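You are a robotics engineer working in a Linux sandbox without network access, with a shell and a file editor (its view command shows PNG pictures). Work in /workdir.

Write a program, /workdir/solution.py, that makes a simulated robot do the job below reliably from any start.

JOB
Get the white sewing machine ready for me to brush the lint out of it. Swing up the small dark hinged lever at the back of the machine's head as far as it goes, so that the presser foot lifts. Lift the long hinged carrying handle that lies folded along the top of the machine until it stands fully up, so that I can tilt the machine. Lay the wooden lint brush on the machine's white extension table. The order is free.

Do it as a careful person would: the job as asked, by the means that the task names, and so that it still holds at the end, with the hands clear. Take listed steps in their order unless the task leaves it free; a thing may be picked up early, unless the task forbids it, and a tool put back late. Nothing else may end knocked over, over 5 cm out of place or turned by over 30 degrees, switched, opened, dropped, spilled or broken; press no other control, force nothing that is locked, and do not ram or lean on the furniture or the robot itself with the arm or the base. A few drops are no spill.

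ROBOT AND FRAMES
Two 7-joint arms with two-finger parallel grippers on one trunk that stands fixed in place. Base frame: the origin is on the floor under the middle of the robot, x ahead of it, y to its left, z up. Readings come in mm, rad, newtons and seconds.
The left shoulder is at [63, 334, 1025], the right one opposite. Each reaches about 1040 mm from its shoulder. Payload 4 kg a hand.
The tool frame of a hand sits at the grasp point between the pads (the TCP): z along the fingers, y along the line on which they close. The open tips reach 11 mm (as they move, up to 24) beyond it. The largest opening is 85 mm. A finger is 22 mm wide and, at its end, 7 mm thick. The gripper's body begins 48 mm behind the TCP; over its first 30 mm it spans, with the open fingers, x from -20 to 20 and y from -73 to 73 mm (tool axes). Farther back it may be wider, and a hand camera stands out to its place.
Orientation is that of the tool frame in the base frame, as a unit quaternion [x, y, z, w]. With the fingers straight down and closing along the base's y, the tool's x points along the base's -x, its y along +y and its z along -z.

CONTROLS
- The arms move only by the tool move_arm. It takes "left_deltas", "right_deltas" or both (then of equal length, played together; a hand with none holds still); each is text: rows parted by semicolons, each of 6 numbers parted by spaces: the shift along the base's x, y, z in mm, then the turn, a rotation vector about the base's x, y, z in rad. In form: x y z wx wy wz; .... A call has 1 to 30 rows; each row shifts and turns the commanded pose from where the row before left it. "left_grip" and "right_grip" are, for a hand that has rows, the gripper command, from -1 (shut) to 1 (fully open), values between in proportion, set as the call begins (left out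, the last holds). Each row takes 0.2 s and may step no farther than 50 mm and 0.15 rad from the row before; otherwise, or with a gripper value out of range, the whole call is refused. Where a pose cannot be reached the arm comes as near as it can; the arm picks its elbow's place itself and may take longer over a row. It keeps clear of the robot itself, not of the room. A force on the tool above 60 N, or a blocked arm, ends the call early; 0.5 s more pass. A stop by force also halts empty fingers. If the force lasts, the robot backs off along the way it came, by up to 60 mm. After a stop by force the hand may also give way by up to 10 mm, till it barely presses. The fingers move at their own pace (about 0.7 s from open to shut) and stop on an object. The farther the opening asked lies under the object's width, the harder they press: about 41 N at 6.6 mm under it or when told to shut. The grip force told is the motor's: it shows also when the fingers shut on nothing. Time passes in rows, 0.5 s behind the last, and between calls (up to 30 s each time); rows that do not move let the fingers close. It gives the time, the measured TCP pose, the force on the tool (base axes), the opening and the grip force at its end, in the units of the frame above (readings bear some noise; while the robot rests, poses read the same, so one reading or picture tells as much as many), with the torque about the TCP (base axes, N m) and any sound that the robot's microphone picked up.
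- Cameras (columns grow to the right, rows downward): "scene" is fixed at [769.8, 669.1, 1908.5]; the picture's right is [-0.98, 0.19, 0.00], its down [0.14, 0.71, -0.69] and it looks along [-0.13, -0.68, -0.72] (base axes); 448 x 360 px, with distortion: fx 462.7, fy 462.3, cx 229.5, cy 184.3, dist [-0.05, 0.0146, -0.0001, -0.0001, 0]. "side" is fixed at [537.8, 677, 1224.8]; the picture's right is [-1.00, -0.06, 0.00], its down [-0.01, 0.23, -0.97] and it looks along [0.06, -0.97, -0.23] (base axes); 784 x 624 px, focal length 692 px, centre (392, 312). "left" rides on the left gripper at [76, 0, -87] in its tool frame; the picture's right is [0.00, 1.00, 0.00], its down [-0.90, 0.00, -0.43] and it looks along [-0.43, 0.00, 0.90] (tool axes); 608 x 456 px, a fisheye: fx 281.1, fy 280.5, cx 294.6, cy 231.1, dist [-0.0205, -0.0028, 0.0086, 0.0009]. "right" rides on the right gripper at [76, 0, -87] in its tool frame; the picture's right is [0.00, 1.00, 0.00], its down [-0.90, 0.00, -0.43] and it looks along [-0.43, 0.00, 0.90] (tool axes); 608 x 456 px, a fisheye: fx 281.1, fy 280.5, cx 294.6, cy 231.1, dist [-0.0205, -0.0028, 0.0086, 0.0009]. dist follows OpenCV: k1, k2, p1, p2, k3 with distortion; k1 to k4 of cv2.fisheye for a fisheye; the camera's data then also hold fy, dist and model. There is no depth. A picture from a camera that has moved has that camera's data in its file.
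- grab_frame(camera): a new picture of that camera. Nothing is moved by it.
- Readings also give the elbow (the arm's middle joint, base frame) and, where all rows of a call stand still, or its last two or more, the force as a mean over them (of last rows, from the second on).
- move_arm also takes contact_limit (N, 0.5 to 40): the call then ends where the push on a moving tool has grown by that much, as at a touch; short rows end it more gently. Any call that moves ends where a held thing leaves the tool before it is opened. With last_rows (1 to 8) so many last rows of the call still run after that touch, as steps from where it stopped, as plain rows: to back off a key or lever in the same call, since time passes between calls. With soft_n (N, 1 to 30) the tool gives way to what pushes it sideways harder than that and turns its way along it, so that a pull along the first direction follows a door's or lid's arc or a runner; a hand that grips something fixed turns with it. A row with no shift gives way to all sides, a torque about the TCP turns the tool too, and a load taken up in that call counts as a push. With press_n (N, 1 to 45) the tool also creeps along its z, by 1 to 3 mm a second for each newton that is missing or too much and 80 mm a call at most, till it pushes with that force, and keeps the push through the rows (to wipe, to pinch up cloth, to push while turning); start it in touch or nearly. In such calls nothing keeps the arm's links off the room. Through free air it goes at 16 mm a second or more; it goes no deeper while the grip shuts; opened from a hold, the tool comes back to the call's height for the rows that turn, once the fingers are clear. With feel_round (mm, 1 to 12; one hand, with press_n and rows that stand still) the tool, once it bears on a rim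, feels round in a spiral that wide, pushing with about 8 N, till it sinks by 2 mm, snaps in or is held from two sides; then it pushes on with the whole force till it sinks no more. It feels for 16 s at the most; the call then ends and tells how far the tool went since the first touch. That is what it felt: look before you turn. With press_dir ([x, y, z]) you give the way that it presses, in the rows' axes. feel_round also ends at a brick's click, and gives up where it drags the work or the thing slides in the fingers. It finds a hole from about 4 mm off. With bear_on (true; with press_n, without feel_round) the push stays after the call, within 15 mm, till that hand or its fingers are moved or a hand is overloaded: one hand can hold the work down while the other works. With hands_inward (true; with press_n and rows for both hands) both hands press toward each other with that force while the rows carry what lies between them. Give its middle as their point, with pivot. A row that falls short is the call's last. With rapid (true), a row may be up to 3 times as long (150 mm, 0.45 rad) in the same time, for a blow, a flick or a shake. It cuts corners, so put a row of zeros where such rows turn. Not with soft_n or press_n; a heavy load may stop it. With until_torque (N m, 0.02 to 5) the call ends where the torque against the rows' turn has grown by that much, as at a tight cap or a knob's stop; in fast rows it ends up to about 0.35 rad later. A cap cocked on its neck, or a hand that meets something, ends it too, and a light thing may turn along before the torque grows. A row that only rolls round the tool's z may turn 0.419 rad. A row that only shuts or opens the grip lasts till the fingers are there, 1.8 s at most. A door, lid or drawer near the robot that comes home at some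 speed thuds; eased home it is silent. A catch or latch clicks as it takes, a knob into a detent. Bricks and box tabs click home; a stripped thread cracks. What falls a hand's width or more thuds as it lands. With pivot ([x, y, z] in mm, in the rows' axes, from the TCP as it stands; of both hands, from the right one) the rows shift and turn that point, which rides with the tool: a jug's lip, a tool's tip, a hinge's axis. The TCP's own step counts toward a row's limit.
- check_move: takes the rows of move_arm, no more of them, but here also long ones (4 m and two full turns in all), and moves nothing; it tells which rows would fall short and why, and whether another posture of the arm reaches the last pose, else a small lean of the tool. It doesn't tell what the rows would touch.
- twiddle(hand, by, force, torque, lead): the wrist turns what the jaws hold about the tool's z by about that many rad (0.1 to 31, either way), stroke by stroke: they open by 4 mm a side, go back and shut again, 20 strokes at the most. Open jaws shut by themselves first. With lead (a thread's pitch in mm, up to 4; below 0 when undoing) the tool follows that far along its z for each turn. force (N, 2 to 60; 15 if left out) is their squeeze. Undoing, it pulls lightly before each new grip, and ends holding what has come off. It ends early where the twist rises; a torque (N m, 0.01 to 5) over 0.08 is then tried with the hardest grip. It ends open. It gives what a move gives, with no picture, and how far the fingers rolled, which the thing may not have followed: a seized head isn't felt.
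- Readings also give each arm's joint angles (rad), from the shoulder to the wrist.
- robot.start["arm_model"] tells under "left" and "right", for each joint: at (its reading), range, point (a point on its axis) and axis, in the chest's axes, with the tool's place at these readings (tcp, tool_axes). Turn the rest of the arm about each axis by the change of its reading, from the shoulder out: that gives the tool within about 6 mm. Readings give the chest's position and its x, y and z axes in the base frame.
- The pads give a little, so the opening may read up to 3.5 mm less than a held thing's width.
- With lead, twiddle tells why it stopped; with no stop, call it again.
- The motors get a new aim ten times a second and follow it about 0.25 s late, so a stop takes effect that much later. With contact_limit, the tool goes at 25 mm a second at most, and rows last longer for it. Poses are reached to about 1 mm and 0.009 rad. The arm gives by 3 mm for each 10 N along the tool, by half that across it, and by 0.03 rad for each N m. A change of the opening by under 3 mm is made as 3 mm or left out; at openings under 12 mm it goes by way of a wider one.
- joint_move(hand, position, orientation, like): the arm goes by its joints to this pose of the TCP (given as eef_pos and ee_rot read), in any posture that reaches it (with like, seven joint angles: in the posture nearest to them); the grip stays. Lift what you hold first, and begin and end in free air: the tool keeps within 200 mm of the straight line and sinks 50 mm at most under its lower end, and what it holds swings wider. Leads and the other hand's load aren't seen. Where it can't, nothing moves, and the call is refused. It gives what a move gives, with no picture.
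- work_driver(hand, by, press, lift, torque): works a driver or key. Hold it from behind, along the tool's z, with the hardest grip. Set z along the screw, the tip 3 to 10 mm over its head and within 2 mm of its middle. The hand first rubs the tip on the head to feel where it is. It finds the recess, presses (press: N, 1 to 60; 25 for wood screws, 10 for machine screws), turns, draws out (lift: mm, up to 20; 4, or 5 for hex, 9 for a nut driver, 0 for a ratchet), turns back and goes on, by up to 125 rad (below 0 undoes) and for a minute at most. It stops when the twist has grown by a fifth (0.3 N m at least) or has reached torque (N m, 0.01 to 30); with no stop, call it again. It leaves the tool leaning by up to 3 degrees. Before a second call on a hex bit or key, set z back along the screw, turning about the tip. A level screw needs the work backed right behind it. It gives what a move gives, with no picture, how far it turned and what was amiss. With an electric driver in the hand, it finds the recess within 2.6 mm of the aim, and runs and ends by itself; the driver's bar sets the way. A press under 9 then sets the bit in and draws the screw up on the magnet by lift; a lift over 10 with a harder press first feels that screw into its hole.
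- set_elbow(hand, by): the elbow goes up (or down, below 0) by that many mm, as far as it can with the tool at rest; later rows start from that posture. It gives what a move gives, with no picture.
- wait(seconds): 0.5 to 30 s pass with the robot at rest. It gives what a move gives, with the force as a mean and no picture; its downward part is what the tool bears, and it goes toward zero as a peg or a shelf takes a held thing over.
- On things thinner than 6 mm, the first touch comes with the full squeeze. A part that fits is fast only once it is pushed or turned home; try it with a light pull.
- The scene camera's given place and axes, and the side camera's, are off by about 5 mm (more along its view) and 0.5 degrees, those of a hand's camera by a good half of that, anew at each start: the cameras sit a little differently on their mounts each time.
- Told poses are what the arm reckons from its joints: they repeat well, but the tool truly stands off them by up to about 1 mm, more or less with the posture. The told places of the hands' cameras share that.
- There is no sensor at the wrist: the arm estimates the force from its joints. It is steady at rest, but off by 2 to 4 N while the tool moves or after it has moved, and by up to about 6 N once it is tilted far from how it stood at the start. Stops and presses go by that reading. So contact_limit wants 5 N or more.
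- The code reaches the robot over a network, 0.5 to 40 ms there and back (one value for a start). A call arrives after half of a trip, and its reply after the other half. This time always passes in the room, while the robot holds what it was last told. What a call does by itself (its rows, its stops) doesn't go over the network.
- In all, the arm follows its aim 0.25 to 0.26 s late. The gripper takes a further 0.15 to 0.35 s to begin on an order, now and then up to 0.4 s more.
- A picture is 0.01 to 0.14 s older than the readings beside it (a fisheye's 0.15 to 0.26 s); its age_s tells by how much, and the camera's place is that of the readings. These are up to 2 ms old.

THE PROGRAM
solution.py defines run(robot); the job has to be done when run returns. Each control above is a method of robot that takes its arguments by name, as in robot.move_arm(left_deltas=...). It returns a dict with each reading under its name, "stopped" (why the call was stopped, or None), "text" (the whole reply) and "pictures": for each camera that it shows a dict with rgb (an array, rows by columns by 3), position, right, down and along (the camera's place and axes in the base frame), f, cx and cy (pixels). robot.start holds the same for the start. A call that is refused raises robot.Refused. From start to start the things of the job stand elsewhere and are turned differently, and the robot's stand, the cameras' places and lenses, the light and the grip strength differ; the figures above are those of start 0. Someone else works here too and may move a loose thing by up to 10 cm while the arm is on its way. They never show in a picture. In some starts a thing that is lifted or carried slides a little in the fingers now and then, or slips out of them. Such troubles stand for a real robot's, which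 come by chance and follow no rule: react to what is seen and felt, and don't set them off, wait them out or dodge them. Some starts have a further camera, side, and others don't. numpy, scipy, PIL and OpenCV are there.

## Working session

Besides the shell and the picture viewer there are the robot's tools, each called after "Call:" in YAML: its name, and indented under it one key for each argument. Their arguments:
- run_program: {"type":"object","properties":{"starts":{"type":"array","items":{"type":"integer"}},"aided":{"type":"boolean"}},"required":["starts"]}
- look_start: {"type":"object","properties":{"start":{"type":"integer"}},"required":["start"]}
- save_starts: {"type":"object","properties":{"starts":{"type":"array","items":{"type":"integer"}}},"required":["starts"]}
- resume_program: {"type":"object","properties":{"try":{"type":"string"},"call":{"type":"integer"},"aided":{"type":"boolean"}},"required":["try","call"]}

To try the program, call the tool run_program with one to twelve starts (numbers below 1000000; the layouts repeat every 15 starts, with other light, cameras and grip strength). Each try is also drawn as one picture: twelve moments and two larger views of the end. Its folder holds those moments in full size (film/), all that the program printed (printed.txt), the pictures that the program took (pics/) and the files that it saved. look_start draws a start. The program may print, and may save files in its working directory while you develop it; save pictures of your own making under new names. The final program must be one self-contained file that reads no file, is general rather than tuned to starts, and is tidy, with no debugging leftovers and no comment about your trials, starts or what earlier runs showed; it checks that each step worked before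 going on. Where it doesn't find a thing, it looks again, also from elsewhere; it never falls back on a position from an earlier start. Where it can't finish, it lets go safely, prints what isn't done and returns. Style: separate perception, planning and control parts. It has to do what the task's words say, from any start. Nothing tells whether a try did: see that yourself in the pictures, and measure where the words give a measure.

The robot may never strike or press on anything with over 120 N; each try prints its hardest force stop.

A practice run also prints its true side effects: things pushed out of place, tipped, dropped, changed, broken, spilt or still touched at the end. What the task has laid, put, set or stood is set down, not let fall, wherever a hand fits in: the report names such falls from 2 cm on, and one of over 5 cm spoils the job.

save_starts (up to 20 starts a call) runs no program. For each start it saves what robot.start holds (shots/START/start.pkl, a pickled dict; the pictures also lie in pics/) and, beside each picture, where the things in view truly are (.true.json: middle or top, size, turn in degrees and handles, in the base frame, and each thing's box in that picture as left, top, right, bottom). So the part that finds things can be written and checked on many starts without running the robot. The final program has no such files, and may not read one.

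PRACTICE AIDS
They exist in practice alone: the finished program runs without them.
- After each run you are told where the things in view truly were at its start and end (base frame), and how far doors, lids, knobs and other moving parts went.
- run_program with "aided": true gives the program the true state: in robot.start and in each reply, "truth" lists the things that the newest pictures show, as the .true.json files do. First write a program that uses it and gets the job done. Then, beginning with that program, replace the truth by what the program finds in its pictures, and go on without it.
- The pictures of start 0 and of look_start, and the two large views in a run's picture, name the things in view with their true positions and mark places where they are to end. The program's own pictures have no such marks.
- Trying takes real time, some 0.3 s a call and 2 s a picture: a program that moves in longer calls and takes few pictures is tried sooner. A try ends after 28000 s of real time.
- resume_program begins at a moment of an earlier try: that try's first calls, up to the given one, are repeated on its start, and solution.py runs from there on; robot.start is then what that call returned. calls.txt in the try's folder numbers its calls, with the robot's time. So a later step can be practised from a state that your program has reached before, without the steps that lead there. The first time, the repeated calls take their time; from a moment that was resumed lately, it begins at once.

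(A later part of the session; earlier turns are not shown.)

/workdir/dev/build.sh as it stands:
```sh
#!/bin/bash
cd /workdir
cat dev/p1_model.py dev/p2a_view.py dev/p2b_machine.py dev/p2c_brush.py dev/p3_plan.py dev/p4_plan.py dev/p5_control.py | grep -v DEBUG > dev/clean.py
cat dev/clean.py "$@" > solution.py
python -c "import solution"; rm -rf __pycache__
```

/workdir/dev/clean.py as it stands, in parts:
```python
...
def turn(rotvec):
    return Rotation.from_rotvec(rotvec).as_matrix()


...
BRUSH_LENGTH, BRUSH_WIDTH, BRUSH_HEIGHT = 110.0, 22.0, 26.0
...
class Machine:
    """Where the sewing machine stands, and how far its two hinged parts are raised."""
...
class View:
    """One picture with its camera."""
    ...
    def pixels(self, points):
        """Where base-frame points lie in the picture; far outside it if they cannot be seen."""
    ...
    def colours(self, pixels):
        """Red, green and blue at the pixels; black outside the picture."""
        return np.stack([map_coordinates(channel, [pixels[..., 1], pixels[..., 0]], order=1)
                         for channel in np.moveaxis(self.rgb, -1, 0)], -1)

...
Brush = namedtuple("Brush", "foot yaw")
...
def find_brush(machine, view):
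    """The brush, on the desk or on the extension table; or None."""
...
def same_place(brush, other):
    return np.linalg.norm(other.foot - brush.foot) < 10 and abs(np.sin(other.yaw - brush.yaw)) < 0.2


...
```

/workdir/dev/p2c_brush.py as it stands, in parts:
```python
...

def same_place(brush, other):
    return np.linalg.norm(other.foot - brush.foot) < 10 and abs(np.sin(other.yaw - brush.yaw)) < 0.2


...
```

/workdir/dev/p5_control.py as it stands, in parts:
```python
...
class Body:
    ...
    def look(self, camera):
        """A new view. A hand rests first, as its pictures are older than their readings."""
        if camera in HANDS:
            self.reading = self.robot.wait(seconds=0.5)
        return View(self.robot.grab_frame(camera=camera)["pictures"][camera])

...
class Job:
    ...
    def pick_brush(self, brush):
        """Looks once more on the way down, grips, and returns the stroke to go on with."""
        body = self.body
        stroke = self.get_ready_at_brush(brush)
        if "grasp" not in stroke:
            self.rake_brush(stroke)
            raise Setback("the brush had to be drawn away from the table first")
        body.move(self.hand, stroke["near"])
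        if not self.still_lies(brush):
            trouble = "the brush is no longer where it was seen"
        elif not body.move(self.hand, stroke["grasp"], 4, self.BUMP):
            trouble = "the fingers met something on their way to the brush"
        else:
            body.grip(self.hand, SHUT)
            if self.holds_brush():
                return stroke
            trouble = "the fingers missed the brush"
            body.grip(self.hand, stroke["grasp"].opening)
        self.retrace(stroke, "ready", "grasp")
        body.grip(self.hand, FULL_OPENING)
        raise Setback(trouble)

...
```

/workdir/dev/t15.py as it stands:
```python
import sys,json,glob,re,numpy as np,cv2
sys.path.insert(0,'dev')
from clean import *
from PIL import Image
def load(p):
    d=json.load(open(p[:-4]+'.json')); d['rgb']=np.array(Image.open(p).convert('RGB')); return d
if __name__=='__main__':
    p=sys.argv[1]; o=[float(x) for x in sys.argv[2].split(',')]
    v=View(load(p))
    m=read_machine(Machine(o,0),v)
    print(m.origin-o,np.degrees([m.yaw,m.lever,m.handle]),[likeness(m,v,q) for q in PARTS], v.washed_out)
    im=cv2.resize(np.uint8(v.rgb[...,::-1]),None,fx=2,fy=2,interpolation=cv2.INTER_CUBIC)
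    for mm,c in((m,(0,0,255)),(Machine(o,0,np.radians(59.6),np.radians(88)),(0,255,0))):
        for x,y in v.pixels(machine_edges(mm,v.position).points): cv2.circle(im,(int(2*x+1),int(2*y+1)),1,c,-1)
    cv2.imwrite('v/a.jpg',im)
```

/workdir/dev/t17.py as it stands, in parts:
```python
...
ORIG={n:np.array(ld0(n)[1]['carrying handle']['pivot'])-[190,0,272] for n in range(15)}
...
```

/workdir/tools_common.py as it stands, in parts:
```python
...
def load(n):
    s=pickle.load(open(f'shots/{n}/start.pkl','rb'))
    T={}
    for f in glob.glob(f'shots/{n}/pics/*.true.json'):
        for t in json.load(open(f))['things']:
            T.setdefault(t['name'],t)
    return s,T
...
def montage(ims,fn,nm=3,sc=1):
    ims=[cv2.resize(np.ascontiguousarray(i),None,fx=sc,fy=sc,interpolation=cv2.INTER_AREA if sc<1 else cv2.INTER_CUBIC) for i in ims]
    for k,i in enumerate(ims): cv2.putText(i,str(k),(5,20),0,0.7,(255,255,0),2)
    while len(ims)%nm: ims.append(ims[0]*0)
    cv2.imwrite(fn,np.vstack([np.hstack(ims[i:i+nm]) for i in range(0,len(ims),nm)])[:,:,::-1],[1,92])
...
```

```bash
cd /workdir && cat > dev/t20.py <<'E'
import sys; sys.path[:0]=['dev','.']
from t17 import *
from tools_common import montage
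def mk(d):
    v=View.__new__(View); v.__dict__.update(d); return v
C=[]
for f in sorted(glob.glob('runs/026_*/low.pkl')):
    for a,c,b,after,o in pickle.load(open(f,'rb')): C.append((f[5:17],mk(c),Brush(*b),o))
C.append(('moved315',View(load('runs/024_start315/pics/069_right.png')),Brush(np.array([697,-41,750.]),np.radians(169)),ORIG[0]))
C.append(('moved313',View(load('runs/025_start313/pics/069_right.png')),Brush(np.array([818,-149,750.]),np.radians(30)),ORIG[13]))
ims=[]
for n,v,b,o in C:
    own=np.array([[[x,y,.8*BRUSH_HEIGHT] for y in np.linspace(-10,10,9)] for x in np.linspace(-35,35,5)])
    px=v.pixels(b.foot+own@turn(Z*b.yaw).T); r,g,bl=np.moveaxis(v.colours(px)+8,-1,0)
    pale=v.rgb[v.rgb[...,1]>.5*v.white]+8; w0=np.median(np.log(pale[:,0]/pale[:,2]))
    f=find_brush(Machine(o,0),v)
    print(n,round(w0,2),(np.log(r/bl)-w0).max(1),(g/v.white).min(1),f and same_place(f,b), 'fills_its_place' in globals() and fills_its_place(b,v))
    im=np.uint8(v.rgb).copy()
    for x,y in px.reshape(-1,2): cv2.circle(im,(int(x),int(y)),2,(0,255,0),-1)
    ims.append(im)
montage(ims,'v/a.jpg',6,0.36)
E
python dev/t20.py
```

```text
026_start211 0.2 [0.6  0.55 0.54 0.51 0.48] [0.43 0.37 0.35 0.29 0.28] True False
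026_start211 0.2 [0.59 0.54 0.49 0.5  0.48] [0.43 0.42 0.36 0.28 0.29] True False
026_start211 0.2 [0.59 0.56 0.51 0.5  0.5 ] [0.41 0.4  0.37 0.3  0.27] True False
026_start212 0.16 [0.54 0.59 0.55 0.58 0.47] [0.37 0.32 0.25 0.26 0.26] True False
026_start212 0.16 [0.56 0.53 0.58 0.56 0.64] [0.37 0.34 0.29 0.22 0.23] True False
026_start212 0.15 [0.57 0.56 0.56 0.56 0.53] [0.42 0.4  0.36 0.3  0.25] True False
026_start214 0.21 [0.53 0.53 0.56 0.55 0.54] [0.3  0.37 0.4  0.46 0.5 ] True False
026_start214 0.21 [0.53 0.53 0.56 0.55 0.56] [0.3  0.37 0.41 0.45 0.49] True False
026_start214 0.21 [0.52 0.58 0.58 0.58 0.58] [0.35 0.37 0.43 0.49 0.48] True False
026_start308 0.18 [0.51 0.54 0.44 0.38 0.47] [0.41 0.31 0.27 0.32 0.44] True False
026_start308 0.18 [0.56 0.55 0.51 0.59 0.49] [0.41 0.43 0.4  0.31 0.24] True False
026_start308 0.18 [0.58 0.56 0.55 0.52 0.48] [0.41 0.42 0.42 0.37 0.33] True False
026_start310 0.24 [0.53 0.56 0.53 0.48 0.48] [0.29 0.28 0.25 0.33 0.36] True False
026_start310 0.24 [0.51 0.55 0.54 0.54 0.59] [0.26 0.25 0.3  0.33 0.35] True False
026_start310 0.24 [0.53 0.56 0.58 0.55 0.57] [0.25 0.33 0.38 0.38 0.39] True False
moved315 0.15 [0.55 0.58 0.07 0.04 0.02] [0.34 0.35 0.55 0.75 0.89] None False
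moved313 0.13 [0.05 0.04 0.03 0.02 0.02] [0.47 0.51 0.7  0.85 0.9 ] None False
```

View /workdir/v/a.jpg

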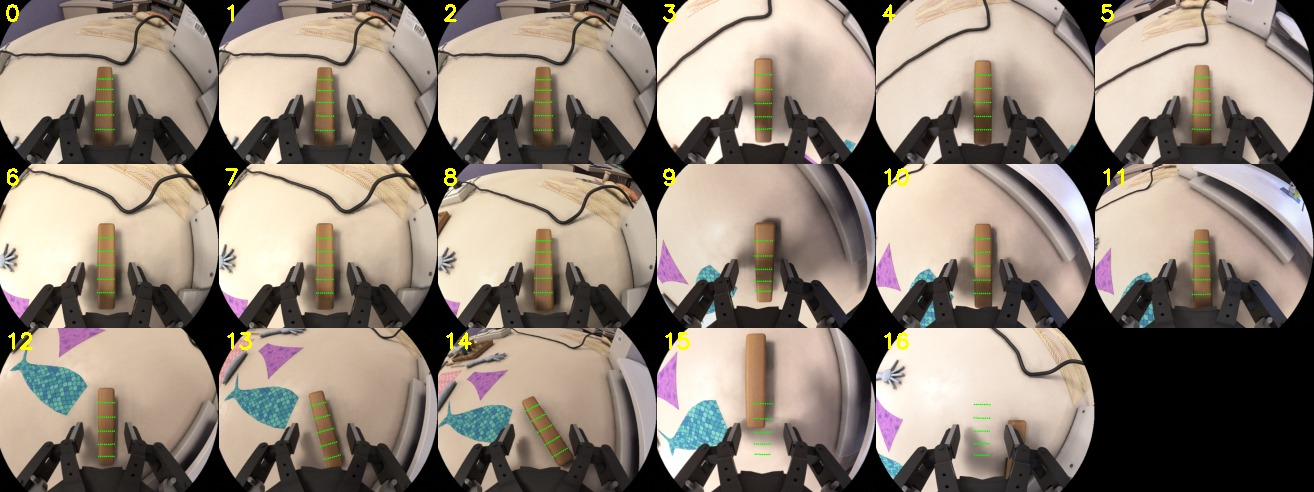

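```bash
cd /workdir && python - <<'E'
def sub(f,a,b):
    s=open(f).read(); assert s.count(a)==1,(f,a); open(f,'w').write(s.replace(a,b))
sub('dev/p2c_brush.py','''def same_place(brush, other):
''','''def has_left_its_place(brush, view):
    """Whether a view from very close shows bare surface right across where the brush lay."""
    if view.washed_out:
        return False
    lines = np.array([[[along, across, 0.8 * BRUSH_HEIGHT] for across in np.linspace(-10, 10, 9)]
                      for along in np.linspace(-30, 30, 5)])
    pixels = view.pixels(brush.foot + lines @ turn(Z * brush.yaw).T)
    red, green, blue = np.moveaxis(view.colours(pixels) + 8, -1, 0)
    surface = np.median(view.rgb[view.rgb[..., 1] > 0.5 * view.white], axis=0) + 8
    bare = (red / blue < 1.2 * surface[0] / surface[2]) & (green > 0.4 * view.white)
    return bool(bare.all(1).any())


def same_place(brush, other):
''')
sub('dev/p5_control.py','''            trouble = "the fingers met something on their way to the brush"
''','''            trouble = "the fingers met something on their way to the brush"
        elif has_left_its_place(brush, body.look(self.hand)):
            trouble = "the brush does not lie between the fingers"
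''')
sub('dev/p5_control.py','"""Looks once more on the way down, grips, and returns the stroke to go on with."""','"""Keeps an eye on the brush on the way down, grips, and returns the stroke to follow."""')
E
dev/build.sh; sed -i "s/'fills_its_place' in globals() and fills_its_place(b,v)/has_left_its_place(b,v)/" dev/t20.py; python dev/t20.py | awk '{print $1,$NF}' | tr '\n' ' '; awk 'length>100 {print FNR": "$0}' solution.py; cat dev/p8_back.py dev/p8_wash.py
```

```text
026_start211 False 026_start211 False 026_start211 False 026_start212 False 026_start212 False 026_start212 False 026_start214 False 026_start214 False 026_start214 False 026_start308 False 026_start308 False 026_start308 False 026_start310 False 026_start310 False 026_start310 False moved315 True moved313 True 
# ---------------- development only: tips the brush onto its back and lets the job fetch it
def run(robot):
    global place_legs,brush_grips
    job=Job(robot); job.locate_machine(); job.survey(); real=place_legs,brush_grips
    def fake(machine,grip,spot,heading):
        over=gripping(machine.to_base([-130,260,110]),heading,80)
        ax=tool_axes(heading,grip.dip+108)
        down=backed(Pose(machine.to_base([-100,240,68]),ax),15)
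        return {"cross":Leg([over,shifted(down,60*Z)],SHUT),"lower":Leg([down],SHUT)}
    place_legs=fake; brush_grips=lambda b:(g for g in real[1](b) if g.dip<=35)
    st=job.pick_brush(job.look_closer(job.spot_brush()))
    for k in list(st)[3:]: job.body.move(job.hand,st[k],20)
    print('held',job.holds_brush())
    job.body.grip(job.hand,70); job.body.move(job.hand,Leg([shifted(job.body.pose(job.hand),120*Z)],85))
    place_legs,brush_grips=real
    job.persist(job.lay_brush); job.review(); print('laid',job.brush_is_laid)

# ---------------- development only: one hand camera washed out
_look=Body.look
def _washed(self,camera):
    if camera in HANDS: self.reading=self.robot.wait(seconds=0.5)
    p=self.robot.grab_frame(camera=camera)["pictures"][camera]
    bad='left' if self.robot.start['left_eef_pos'][1]>70 else 'right'
    return View(dict(p,rgb=np.clip(p['rgb']*3.0,0,255)) if camera==bad else p)
Body.look=_washed
```

```bash
cd /workdir && cat > dev/t21.py <<'E'
import sys; sys.path[:0]=['dev','.']
from t17 import *
N=0;bad=[]
for p in sorted(glob.glob('runs/*/pics/*_*t.png')):
    d=json.load(open(p[:-4]+'.json'))
    if d['position'][2]>1010 or d['along'][2]>-.75: continue
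    o=ORIG[int(re.search(r'start(\d+)',p)[1])%15]; v=View(load(p)); b=find_brush(Machine(o,0),v)
    if b:
        N+=1
        if has_left_its_place(b,v): bad.append(p)
print(N,bad)
E
python dev/t21.py; dev/build.sh dev/p8_back.py
```

```text
108 []
```

Call:
run_program:
  starts: [0]

```text
start 0: the program ran to its end; ended at 140 s after 69 calls; force stops 0; side effects: presser lever was not taken as far as it goes; picture: runs/027_start0/film.png
truly, at the start (base frame, mm): presser foot lever middle [694.0, -226.0, 904.0], turned to 0.5 degrees (shut 0.0, open 60.0); carrying handle middle [892.0, -203.0, 1022.0], turned to -0.0 degrees (shut 0.0, open 88.0); lint brush middle [698.0, -43.0, 763.0], turned -11.0 degrees; extension table top top [550.0, -290.0, 830.0], turned 180.0 degrees; foot pressure wheel middle [637.0, -252.0, 993.0], turned to 0.0 degrees (shut 0.0, open 90.0); start-stop key middle [655.0, -315.0, 1041.0], slid to -0.0 (shut 0.0, open 2.0)
truly, at the end (base frame, mm): presser foot lever middle [694.0, -226.0, 904.0], turned to 0.6 degrees (shut 0.0, open 60.0); carrying handle middle [892.0, -203.0, 1022.0], turned to -0.0 degrees (shut 0.0, open 88.0); lint brush middle [537.0, -234.0, 843.0], turned 133.0 degrees; extension table top top [550.0, -290.0, 830.0], turned 180.0 degrees; start-stop key middle [655.0, -315.0, 1041.0], slid to -0.0 (shut 0.0, open 2.0); foot pressure wheel middle [637.0, -252.0, 993.0], turned to 0.0 degrees (shut 0.0, open 90.0); thread tension knob middle [749.0, -300.0, 1044.0], turned to 60.0 degrees (shut 0.0, open 120.0)
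truly, parts that move: presser foot lever turns from 0 (shut) to 60 (open) degrees: 0.5 at the start, 0.5 to 0.6 on the way, 0.6 at the end; carrying handle turns from 0 (shut) to 88 (open) degrees: -0 at the start, -0 to -0 on the way, -0 at the end; foot pressure wheel turns from 0 (shut) to 90 (open) degrees: 0 at the start, 0 to 0 on the way, 0 at the end; start-stop key slides from 0 (shut) to 2 (open) mm: -0 at the start, -0 to -0 on the way, -0 at the end; thread tension knob turns from 0 (shut) to 120 (open) degrees: 60 at the start, 60 to 60 on the way, 60 at the end; needle bar slides from 0 (shut) to 27 (open) mm: 0 at the start, 0 to 0.1 on the way, 0.1 at the end; presser foot slides from 0 (shut) to 9 (open) mm: 0.1 at the start, 0.1 to 0.1 on the way, 0.1 at the end; presser foot sole slides from 0 (shut) to 2 (open) mm: 1.8 at the start, 1.8 to 1.8 on the way, 1.8 at the end
held True
laid True
```

```bash
cd /workdir && dev/build.sh && md5sum solution.py && cp solution.py dev/final_candidate3.py && tail -10 solution.py
```

```text
8ccdb0670f71a3a86dd4fb5be846008a  solution.py


def run(robot):
    job = Job(robot)
    try:
        job.do()
    except (Setback, robot.Refused) as reason:
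        print(f"Giving up: {reason}.")
    for shortfall in job.undone():
        print(f"Not done: {shortfall}.")
```

Call:
run_program:
  starts: [313,315,406,407,408,409,410,411,412]

```text
start 313: the program ran to its end; ended at 188 s after 85 calls; force stops 0; side effects: none; picture: runs/028_start313/film.png
truly, at the start (base frame, mm): presser foot lever middle [594.0, -326.0, 904.0], turned to 0.5 degrees (shut 0.0, open 60.0); carrying handle middle [792.0, -303.0, 1022.0], turned to -0.0 degrees (shut 0.0, open 88.0); lint brush middle [818.0, -150.0, 763.0], turned -149.0 degrees; extension table top top [450.0, -390.0, 830.0], turned 180.0 degrees; start-stop key middle [555.0, -415.0, 1041.0], slid to -0.0 (shut 0.0, open 2.0); foot pressure wheel middle [537.0, -352.0, 993.0], turned to 0.0 degrees (shut 0.0, open 90.0); thread tension knob middle [649.0, -400.0, 1044.0], turned to 60.0 degrees (shut 0.0, open 120.0); presser foot middle [582.0, -377.0, 860.0], slid to 0.1 (shut 0.0, open 9.0); extension table middle [582.0, -391.0, 790.0], turned 180.0 degrees; upper mermaid body piece middle [578.0, -444.0, 831.0], its own corners [[594.0, -382.0, 831.0], [562.0, -382.0, 831.0], [564.0, -501.0, 831.0], [601.0, -488.0, 831.0]], 100% lying open; presser foot sole middle [582.0, -390.0, 832.0], slid to 1.8 (shut 0.0, open 2.0)
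truly, at the end (base frame, mm): presser foot lever middle [594.0, -300.0, 940.0], turned to 59.6 degrees (shut 0.0, open 60.0); carrying handle middle [792.0, -348.0, 1069.0], turned to 88.0 degrees (shut 0.0, open 88.0); lint brush middle [434.0, -370.0, 843.0], turned -173.0 degrees; extension table top top [450.0, -390.0, 830.0], turned 180.0 degrees; start-stop key middle [555.0, -415.0, 1041.0], slid to -0.0 (shut 0.0, open 2.0); foot pressure wheel middle [537.0, -352.0, 993.0], turned to 0.0 degrees (shut 0.0, open 90.0); thread tension knob middle [649.0, -400.0, 1044.0], turned to 60.0 degrees (shut 0.0, open 120.0); speed slider middle [699.0, -454.0, 968.0], slid to 0.0 (shut 0.0, open 80.0); presser foot middle [582.0, -377.0, 868.0], slid to 8.9 (shut 0.0, open 9.0); spool cap middle [793.0, -332.0, 1039.0], turned 90.0 degrees; presser foot sole middle [582.0, -390.0, 841.0], slid to 2.1 (shut 0.0, open 2.0); upper mermaid body piece middle [578.0, -444.0, 831.0], its own corners [[594.0, -382.0, 831.0], [562.0, -382.0, 831.0], [564.0, -501.0, 831.0], [601.0, -488.0, 831.0]], 100% lying open; extension table middle [582.0, -391.0, 790.0], turned 180.0 degrees
truly, parts that move: presser foot lever turns from 0 (shut) to 60 (open) degrees: 0.5 at the start, 0.5 to 60 on the way, 59.6 at the end; carrying handle turns from 0 (shut) to 88 (open) degrees: -0 at the start, -0 to 88 on the way, 88 at the end; start-stop key slides from 0 (shut) to 2 (open) mm: -0 at the start, -0 to -0 on the way, -0 at the end; foot pressure wheel turns from 0 (shut) to 90 (open) degrees: 0 at the start, 0 to 0 on the way, 0 at the end; thread tension knob turns from 0 (shut) to 120 (open) degrees: 60 at the start, 60 to 60 on the way, 60 at the end; presser foot slides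 from 0 (shut) to 9 (open) mm: 0.1 at the start, 0.1 to 9 on the way, 8.9 at the end; presser foot sole slides from 0 (shut) to 2 (open) mm: 1.8 at the start, 1.8 to 2.1 on the way, 2.1 at the end; bobbin winder spindle turns from 0 (shut) to 360 (open) degrees: 0 at the start, 0 to 0 on the way, -0 at the end
Setback: the brush is no longer where it was seen.

start 315: the program ran to its end; ended at 163 s after 71 calls; force stops 0; side effects: none; picture: runs/028_start315/film.png
truly, at the start (base frame, mm): presser foot lever middle [694.0, -226.0, 904.0], turned to 0.5 degrees (shut 0.0, open 60.0); carrying handle middle [892.0, -203.0, 1022.0], turned to -0.0 degrees (shut 0.0, open 88.0); lint brush middle [698.0, -43.0, 763.0], turned -10.0 degrees; extension table top top [550.0, -290.0, 830.0], turned 180.0 degrees; start-stop key middle [655.0, -315.0, 1041.0], slid to -0.0 (shut 0.0, open 2.0); foot pressure wheel middle [637.0, -252.0, 993.0], turned to 0.0 degrees (shut 0.0, open 90.0); thread tension knob middle [749.0, -300.0, 1044.0], turned to 60.0 degrees (shut 0.0, open 120.0)
truly, at the end (base frame, mm): presser foot lever middle [694.0, -200.0, 940.0], turned to 59.6 degrees (shut 0.0, open 60.0); carrying handle middle [892.0, -248.0, 1069.0], turned to 88.0 degrees (shut 0.0, open 88.0); lint brush middle [537.0, -276.0, 843.0], turned -53.0 degrees; extension table top top [550.0, -290.0, 830.0], turned 180.0 degrees; start-stop key middle [655.0, -315.0, 1041.0], slid to -0.0 (shut 0.0, open 2.0); foot pressure wheel middle [637.0, -252.0, 993.0], turned to 0.0 degrees (shut 0.0, open 90.0); thread tension knob middle [749.0, -300.0, 1044.0], turned to 60.0 degrees (shut 0.0, open 120.0)
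truly, parts that move: presser foot lever turns from 0 (shut) to 60 (open) degrees: 0.5 at the start, 0.5 to 60 on the way, 59.6 at the end; carrying handle turns from 0 (shut) to 88 (open) degrees: -0 at the start, -0 to 88 on the way, 88 at the end; start-stop key slides from 0 (shut) to 2 (open) mm: -0 at the start, -0 to -0 on the way, -0 at the end; foot pressure wheel turns from 0 (shut) to 90 (open) degrees: 0 at the start, 0 to 0 on the way, 0 at the end; thread tension knob turns from 0 (shut) to 120 (open) degrees: 60 at the start, 60 to 60 on the way, 60 at the end; needle bar slides from 0 (shut) to 27 (open) mm: 0 at the start, 0 to 0.7 on the way, 0.7 at the end; presser foot slides from 0 (shut) to 9 (open) mm: 0.1 at the start, 0.1 to 9 on the way, 8.9 at the end; presser foot sole slides from 0 (shut) to 2 (open) mm: 1.8 at the start, 1.8 to 2.1 on the way, 2.1 at the end

start 406: the program ran to its end; ended at 197 s after 88 calls; force stops 0; side effects: none; picture: runs/028_start406/film.png
truly, at the start (base frame, mm): presser foot lever middle [744.0, -176.0, 904.0], turned to 0.5 degrees (shut 0.0, open 60.0); carrying handle middle [942.0, -153.0, 1022.0], turned to -0.0 degrees (shut 0.0, open 88.0); lint brush middle [1011.0, 38.0, 763.0], turned 164.0 degrees; extension table top top [600.0, -240.0, 830.0], turned 180.0 degrees; foot pressure wheel middle [687.0, -202.0, 993.0], turned to 0.0 degrees (shut 0.0, open 90.0); start-stop key middle [705.0, -265.0, 1041.0], slid to -0.0 (shut 0.0, open 2.0)
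truly, at the end (base frame, mm): presser foot lever middle [744.0, -150.0, 940.0], turned to 59.6 degrees (shut 0.0, open 60.0); carrying handle middle [942.0, -198.0, 1069.0], turned to 88.0 degrees (shut 0.0, open 88.0); lint brush middle [586.0, -178.0, 843.0], turned 124.0 degrees; extension table top top [600.0, -240.0, 830.0], turned 180.0 degrees; start-stop key middle [705.0, -265.0, 1041.0], slid to -0.0 (shut 0.0, open 2.0); foot pressure wheel middle [687.0, -202.0, 993.0], turned to 0.0 degrees (shut 0.0, open 90.0)
truly, parts that move: presser foot lever turns from 0 (shut) to 60 (open) degrees: 0.5 at the start, 0.5 to 60 on the way, 59.6 at the end; carrying handle turns from 0 (shut) to 88 (open) degrees: -0 at the start, -0 to 88 on the way, 88 at the end; foot pressure wheel turns from 0 (shut) to 90 (open) degrees: 0 at the start, 0 to 0 on the way, 0 at the end; start-stop key slides from 0 (shut) to 2 (open) mm: -0 at the start, -0 to -0 on the way, -0 at the end; thread tension knob turns from 0 (shut) to 120 (open) degrees: 60 at the start, 60 to 60 on the way, 60 at the end; needle bar slides from 0 (shut) to 27 (open) mm: 0 at the start, 0 to 0.8 on the way, 0.8 at the end; presser foot slides from 0 (shut) to 9 (open) mm: 0.1 at the start, 0.1 to 9 on the way, 8.9 at the end; presser foot sole slides from 0 (shut) to 2 (open) mm: 1.8 at the start, 1.8 to 2.1 on the way, 2.1 at the end
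Setback: the brush slipped out of the fingers.

start 407: the program ran to its end; ended at 189 s after 79 calls; force stops 0; side effects: none; picture: runs/028_start407/film.png
truly, at the start (base frame, mm): presser foot lever middle [544.0, -76.0, 904.0], turned to 0.5 degrees (shut 0.0, open 60.0); carrying handle middle [742.0, -53.0, 1022.0], turned to -0.0 degrees (shut 0.0, open 88.0); lint brush middle [805.0, 198.0, 763.0], turned -53.0 degrees; extension table top top [400.0, -140.0, 830.0], turned 180.0 degrees; start-stop key middle [505.0, -165.0, 1041.0], slid to -0.0 (shut 0.0, open 2.0); foot pressure wheel middle [487.0, -102.0, 993.0], turned to 0.0 degrees (shut 0.0, open 90.0); thread tension knob middle [599.0, -150.0, 1044.0], turned to 60.0 degrees (shut 0.0, open 120.0); needle bar middle [531.0, -142.0, 880.0], slid to 0.0 (shut 0.0, open 27.0); presser foot middle [532.0, -127.0, 860.0], slid to 0.1 (shut 0.0, open 9.0); extension table middle [532.0, -140.0, 790.0], turned 180.0 degrees; upper mermaid body piece middle [528.0, -194.0, 831.0], its own corners [[544.0, -131.0, 831.0], [512.0, -131.0, 831.0], [514.0, -250.0, 831.0], [551.0, -238.0, 831.0]], 100% lying open; presser foot sole middle [532.0, -139.0, 832.0], slid to 1.8 (shut 0.0, open 2.0)
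truly, at the end (base frame, mm): presser foot lever middle [544.0, -50.0, 940.0], turned to 59.7 degrees (shut 0.0, open 60.0); carrying handle middle [742.0, -98.0, 1069.0], turned to 88.0 degrees (shut 0.0, open 88.0); lint brush middle [384.0, -124.0, 843.0], turned -97.0 degrees; extension table top top [400.0, -140.0, 830.0], turned -180.0 degrees; start-stop key middle [505.0, -165.0, 1041.0], slid to -0.0 (shut 0.0, open 2.0); thread tension knob middle [599.0, -150.0, 1044.0], turned to 60.0 degrees (shut 0.0, open 120.0); reverse key middle [560.0, -197.0, 955.0], slid to -0.0 (shut 0.0, open 2.0); speed slider middle [649.0, -204.0, 968.0], slid to 0.0 (shut 0.0, open 80.0); foot pressure wheel middle [487.0, -102.0, 993.0], turned to 0.0 degrees (shut 0.0, open 90.0)
truly, parts that move: presser foot lever turns from 0 (shut) to 60 (open) degrees: 0.5 at the start, 0.5 to 60 on the way, 59.7 at the end; carrying handle turns from 0 (shut) to 88 (open) degrees: -0 at the start, -0 to 88 on the way, 88 at the end; start-stop key slides from 0 (shut) to 2 (open) mm: -0 at the start, -0 to -0 on the way, -0 at the end; foot pressure wheel turns from 0 (shut) to 90 (open) degrees: 0 at the start, 0 to 0 on the way, 0 at the end; thread tension knob turns from 0 (shut) to 120 (open) degrees: 60 at the start, 60 to 60 on the way, 60 at the end; needle bar slides from 0 (shut) to 27 (open) mm: 0 at the start, 0 to 0.6 on the way, 0.6 at the end; presser foot slides from 0 (shut) to 9 (open) mm: 0.1 at the start, 0.1 to 9 on the way, 8.9 at the end; presser foot sole slides from 0 (shut) to 2 (open) mm: 1.8 at the start, 1.8 to 2.1 on the way, 2.1 at the end

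start 408: the program ran to its end; ended at 171 s after 74 calls; force stops 0; side effects: none; picture: runs/028_start408/film.png
truly, at the start (base frame, mm): presser foot lever middle [594.0, -126.0, 904.0], turned to 0.5 degrees (shut 0.0, open 60.0); carrying handle middle [792.0, -103.0, 1022.0], turned to -0.0 degrees (shut 0.0, open 88.0); lint brush middle [885.0, 67.0, 763.0], turned -55.0 degrees; extension table top top [450.0, -190.0, 830.0], turned 180.0 degrees; start-stop key middle [555.0, -215.0, 1041.0], slid to -0.0 (shut 0.0, open 2.0); foot pressure wheel middle [537.0, -152.0, 993.0], turned to 0.0 degrees (shut 0.0, open 90.0); thread tension knob middle [649.0, -200.0, 1044.0], turned to 60.0 degrees (shut 0.0, open 120.0); presser foot middle [582.0, -177.0, 860.0], slid to 0.1 (shut 0.0, open 9.0)
truly, at the end (base frame, mm): presser foot lever middle [594.0, -100.0, 940.0], turned to 59.6 degrees (shut 0.0, open 60.0); carrying handle middle [792.0, -148.0, 1069.0], turned to 88.0 degrees (shut 0.0, open 88.0); lint brush middle [434.0, -170.0, 843.0], turned -91.0 degrees; extension table top top [450.0, -190.0, 830.0], turned 180.0 degrees; start-stop key middle [555.0, -215.0, 1041.0], slid to -0.0 (shut 0.0, open 2.0); thread tension knob middle [649.0, -200.0, 1044.0], turned to 60.0 degrees (shut 0.0, open 120.0); reverse key middle [610.0, -248.0, 955.0], slid to -0.0 (shut 0.0, open 2.0); foot pressure wheel middle [537.0, -152.0, 993.0], turned to 0.0 degrees (shut 0.0, open 90.0); speed slider middle [699.0, -254.0, 968.0], slid to 0.0 (shut 0.0, open 80.0)
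truly, parts that move: presser foot lever turns from 0 (shut) to 60 (open) degrees: 0.5 at the start, 0.5 to 60 on the way, 59.6 at the end; carrying handle turns from 0 (shut) to 88 (open) degrees: -0 at the start, -0 to 88 on the way, 88 at the end; start-stop key slides from 0 (shut) to 2 (open) mm: -0 at the start, -0 to -0 on the way, -0 at the end; foot pressure wheel turns from 0 (shut) to 90 (open) degrees: 0 at the start, 0 to 0 on the way, 0 at the end; thread tension knob turns from 0 (shut) to 120 (open) degrees: 60 at the start, 60 to 60 on the way, 60 at the end; presser foot slides from 0 (shut) to 9 (open) mm: 0.1 at the start, 0.1 to 9 on the way, 8.9 at the end; presser foot sole slides from 0 (shut) to 2 (open) mm: 1.8 at the start, 1.8 to 2.1 on the way, 2.1 at the end; bobbin winder spindle turns from 0 (shut) to 360 (open) degrees: 0 at the start, 0 to 0 on the way, -0 at the end

start 409: the program ran to its end; ended at 174 s after 73 calls; force stops 0; side effects: none; picture: runs/028_start409/film.png
truly, at the start (base frame, mm): presser foot lever middle [644.0, -276.0, 904.0], turned to 0.5 degrees (shut 0.0, open 60.0); carrying handle middle [842.0, -253.0, 1022.0], turned to -0.0 degrees (shut 0.0, open 88.0); lint brush middle [891.0, -96.0, 763.0], turned -172.0 degrees; extension table top top [500.0, -340.0, 830.0], turned 180.0 degrees; start-stop key middle [605.0, -365.0, 1041.0], slid to -0.0 (shut 0.0, open 2.0); foot pressure wheel middle [587.0, -302.0, 993.0], turned to 0.0 degrees (shut 0.0, open 90.0); thread tension knob middle [699.0, -350.0, 1044.0], turned to 60.0 degrees (shut 0.0, open 120.0)
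truly, at the end (base frame, mm): presser foot lever middle [644.0, -250.0, 940.0], turned to 59.6 degrees (shut 0.0, open 60.0); carrying handle middle [842.0, -298.0, 1069.0], turned to 88.0 degrees (shut 0.0, open 88.0); lint brush middle [484.0, -328.0, 843.0], turned 148.0 degrees; extension table top top [500.0, -340.0, 830.0], turned 180.0 degrees; start-stop key middle [605.0, -365.0, 1041.0], slid to -0.0 (shut 0.0, open 2.0); foot pressure wheel middle [587.0, -302.0, 993.0], turned to 0.0 degrees (shut 0.0, open 90.0); thread tension knob middle [699.0, -350.0, 1044.0], turned to 60.0 degrees (shut 0.0, open 120.0); speed slider middle [749.0, -404.0, 968.0], slid to 0.0 (shut 0.0, open 80.0)
truly, parts that move: presser foot lever turns from 0 (shut) to 60 (open) degrees: 0.5 at the start, 0.5 to 60 on the way, 59.6 at the end; carrying handle turns from 0 (shut) to 88 (open) degrees: -0 at the start, -0 to 88 on the way, 88 at the end; start-stop key slides from 0 (shut) to 2 (open) mm: -0 at the start, -0 to -0 on the way, -0 at the end; foot pressure wheel turns from 0 (shut) to 90 (open) degrees: 0 at the start, 0 to 0 on the way, 0 at the end; thread tension knob turns from 0 (shut) to 120 (open) degrees: 60 at the start, 60 to 60 on the way, 60 at the end; presser foot slides from 0 (shut) to 9 (open) mm: 0.1 at the start, 0.1 to 9 on the way, 8.9 at the end; presser foot sole slides from 0 (shut) to 2 (open) mm: 1.8 at the start, 1.8 to 2.1 on the way, 2.1 at the end; bobbin winder spindle turns from 0 (shut) to 360 (open) degrees: 0 at the start, 0 to 0 on the way, -0 at the end

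start 410: the program ran to its end; ended at 179 s after 74 calls; force stops 0; side effects: none; picture: runs/028_start410/film.png
truly, at the start (base frame, mm): presser foot lever middle [694.0, -226.0, 904.0], turned to 0.5 degrees (shut 0.0, open 60.0); carrying handle middle [892.0, -203.0, 1022.0], turned to -0.0 degrees (shut 0.0, open 88.0); lint brush middle [906.0, -2.0, 763.0], turned -26.0 degrees; extension table top top [550.0, -290.0, 830.0], turned 180.0 degrees; start-stop key middle [655.0, -315.0, 1041.0], slid to -0.0 (shut 0.0, open 2.0); foot pressure wheel middle [637.0, -252.0, 993.0], turned to 0.0 degrees (shut 0.0, open 90.0); thread tension knob middle [749.0, -300.0, 1044.0], turned to 60.0 degrees (shut 0.0, open 120.0); needle bar middle [681.0, -292.0, 880.0], slid to 0.0 (shut 0.0, open 27.0)
truly, at the end (base frame, mm): presser foot lever middle [694.0, -200.0, 940.0], turned to 59.6 degrees (shut 0.0, open 60.0); carrying handle middle [892.0, -248.0, 1069.0], turned to 88.0 degrees (shut 0.0, open 88.0); lint brush middle [537.0, -277.0, 843.0], turned -56.0 degrees; extension table top top [550.0, -290.0, 830.0], turned 180.0 degrees; start-stop key middle [655.0, -315.0, 1041.0], slid to -0.0 (shut 0.0, open 2.0); foot pressure wheel middle [637.0, -252.0, 993.0], turned to 0.0 degrees (shut 0.0, open 90.0); thread tension knob middle [749.0, -300.0, 1044.0], turned to 60.0 degrees (shut 0.0, open 120.0)
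truly, parts that move: presser foot lever turns from 0 (shut) to 60 (open) degrees: 0.5 at the start, 0.5 to 60 on the way, 59.6 at the end; carrying handle turns from 0 (shut) to 88 (open) degrees: -0 at the start, -0 to 88 on the way, 88 at the end; start-stop key slides from 0 (shut) to 2 (open) mm: -0 at the start, -0 to -0 on the way, -0 at the end; foot pressure wheel turns from 0 (shut) to 90 (open) degrees: 0 at the start, 0 to 0 on the way, 0 at the end; thread tension knob turns from 0 (shut) to 120 (open) degrees: 60 at the start, 60 to 60 on the way, 60 at the end; needle bar slides from 0 (shut) to 27 (open) mm: 0 at the start, 0 to 0.7 on the way, 0.7 at the end; presser foot slides from 0 (shut) to 9 (open) mm: 0.1 at the start, 0.1 to 9 on the way, 8.9 at the end; presser foot sole slides from 0 (shut) to 2 (open) mm: 1.8 at the start, 1.8 to 2.1 on the way, 2.1 at the end

start 411: the program ran to its end; ended at 195 s after 91 calls; force stops 0; side effects: none; picture: runs/028_start411/film.png
truly, at the start (base frame, mm): presser foot lever middle [644.0, -76.0, 904.0], turned to 0.5 degrees (shut 0.0, open 60.0); carrying handle middle [842.0, -53.0, 1022.0], turned to -0.0 degrees (shut 0.0, open 88.0); lint brush middle [819.0, 139.0, 763.0], turned -18.0 degrees; extension table top top [500.0, -140.0, 830.0], turned 180.0 degrees; start-stop key middle [605.0, -165.0, 1041.0], slid to -0.0 (shut 0.0, open 2.0); foot pressure wheel middle [587.0, -102.0, 993.0], turned to 0.0 degrees (shut 0.0, open 90.0); thread tension knob middle [699.0, -150.0, 1044.0], turned to 60.0 degrees (shut 0.0, open 120.0); needle bar middle [631.0, -142.0, 880.0], slid to 0.0 (shut 0.0, open 27.0); presser foot middle [632.0, -127.0, 860.0],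 slid to 0.1 (shut 0.0, open 9.0); extension table middle [632.0, -141.0, 790.0], turned 180.0 degrees
truly, at the end (base frame, mm): presser foot lever middle [644.0, -50.0, 940.0], turned to 59.6 degrees (shut 0.0, open 60.0); carrying handle middle [842.0, -98.0, 1069.0], turned to 88.0 degrees (shut 0.0, open 88.0); lint brush middle [487.0, -127.0, 843.0], turned -58.0 degrees; extension table top top [500.0, -140.0, 830.0], turned 180.0 degrees; start-stop key middle [605.0, -165.0, 1041.0], slid to -0.0 (shut 0.0, open 2.0)
truly, parts that move: presser foot lever turns from 0 (shut) to 60 (open) degrees: 0.5 at the start, 0.5 to 60 on the way, 59.6 at the end; carrying handle turns from 0 (shut) to 88 (open) degrees: -0 at the start, -0 to 88 on the way, 88 at the end; start-stop key slides from 0 (shut) to 2 (open) mm: -0 at the start, -0 to -0 on the way, -0 at the end; foot pressure wheel turns from 0 (shut) to 90 (open) degrees: 0 at the start, 0 to 0 on the way, 0 at the end; thread tension knob turns from 0 (shut) to 120 (open) degrees: 60 at the start, 60 to 60 on the way, 60 at the end; needle bar slides from 0 (shut) to 27 (open) mm: 0 at the start, 0 to 0.7 on the way, 0.7 at the end; presser foot slides from 0 (shut) to 9 (open) mm: 0.1 at the start, 0.1 to 9 on the way, 8.9 at the end; presser foot sole slides from 0 (shut) to 2 (open) mm: 1.8 at the start, 1.8 to 2.1 on the way, 2.1 at the end
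Setback: the brush slipped out of the fingers.

start 412: the program ran to its end; ended at 156 s after 69 calls; force stops 0; side effects: none; picture: runs/028_start412/film.png
truly, at the start (base frame, mm): presser foot lever middle [744.0, -426.0, 904.0], turned to 0.5 degrees (shut 0.0, open 60.0); carrying handle middle [942.0, -403.0, 1022.0], turned to -0.0 degrees (shut 0.0, open 88.0); lint brush middle [859.0, -221.0, 763.0], turned -37.0 degrees; extension table top top [600.0, -490.0, 830.0], turned 180.0 degrees; foot pressure wheel middle [687.0, -452.0, 993.0], turned to 0.0 degrees (shut 0.0, open 90.0); start-stop key middle [705.0, -515.0, 1041.0], slid to -0.0 (shut 0.0, open 2.0)
truly, at the end (base frame, mm): presser foot lever middle [744.0, -400.0, 940.0], turned to 59.6 degrees (shut 0.0, open 60.0); carrying handle middle [942.0, -448.0, 1069.0], turned to 88.0 degrees (shut 0.0, open 88.0); lint brush middle [585.0, -473.0, 843.0], turned -60.0 degrees; extension table top top [600.0, -490.0, 830.0], turned 180.0 degrees; start-stop key middle [705.0, -515.0, 1041.0], slid to -0.0 (shut 0.0, open 2.0); foot pressure wheel middle [687.0, -452.0, 993.0], turned to 0.0 degrees (shut 0.0, open 90.0); thread tension knob middle [799.0, -500.0, 1044.0], turned to 60.0 degrees (shut 0.0, open 120.0)
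truly, parts that move: presser foot lever turns from 0 (shut) to 60 (open) degrees: 0.5 at the start, 0.5 to 60 on the way, 59.6 at the end; carrying handle turns from 0 (shut) to 88 (open) degrees: -0 at the start, -0 to 88 on the way, 88 at the end; foot pressure wheel turns from 0 (shut) to 90 (open) degrees: 0 at the start, 0 to 0 on the way, 0 at the end; start-stop key slides from 0 (shut) to 2 (open) mm: -0 at the start, -0 to -0 on the way, -0 at the end; thread tension knob turns from 0 (shut) to 120 (open) degrees: 60 at the start, 60 to 60 on the way, 60 at the end; needle bar slides from 0 (shut) to 27 (open) mm: 0 at the start, 0 to 0.6 on the way, 0.6 at the end; presser foot slides from 0 (shut) to 9 (open) mm: 0.1 at the start, 0.1 to 9 on the way, 8.9 at the end; presser foot sole slides from 0 (shut) to 2 (open) mm: 1.8 at the start, 1.8 to 2.1 on the way, 2.1 at the end
```

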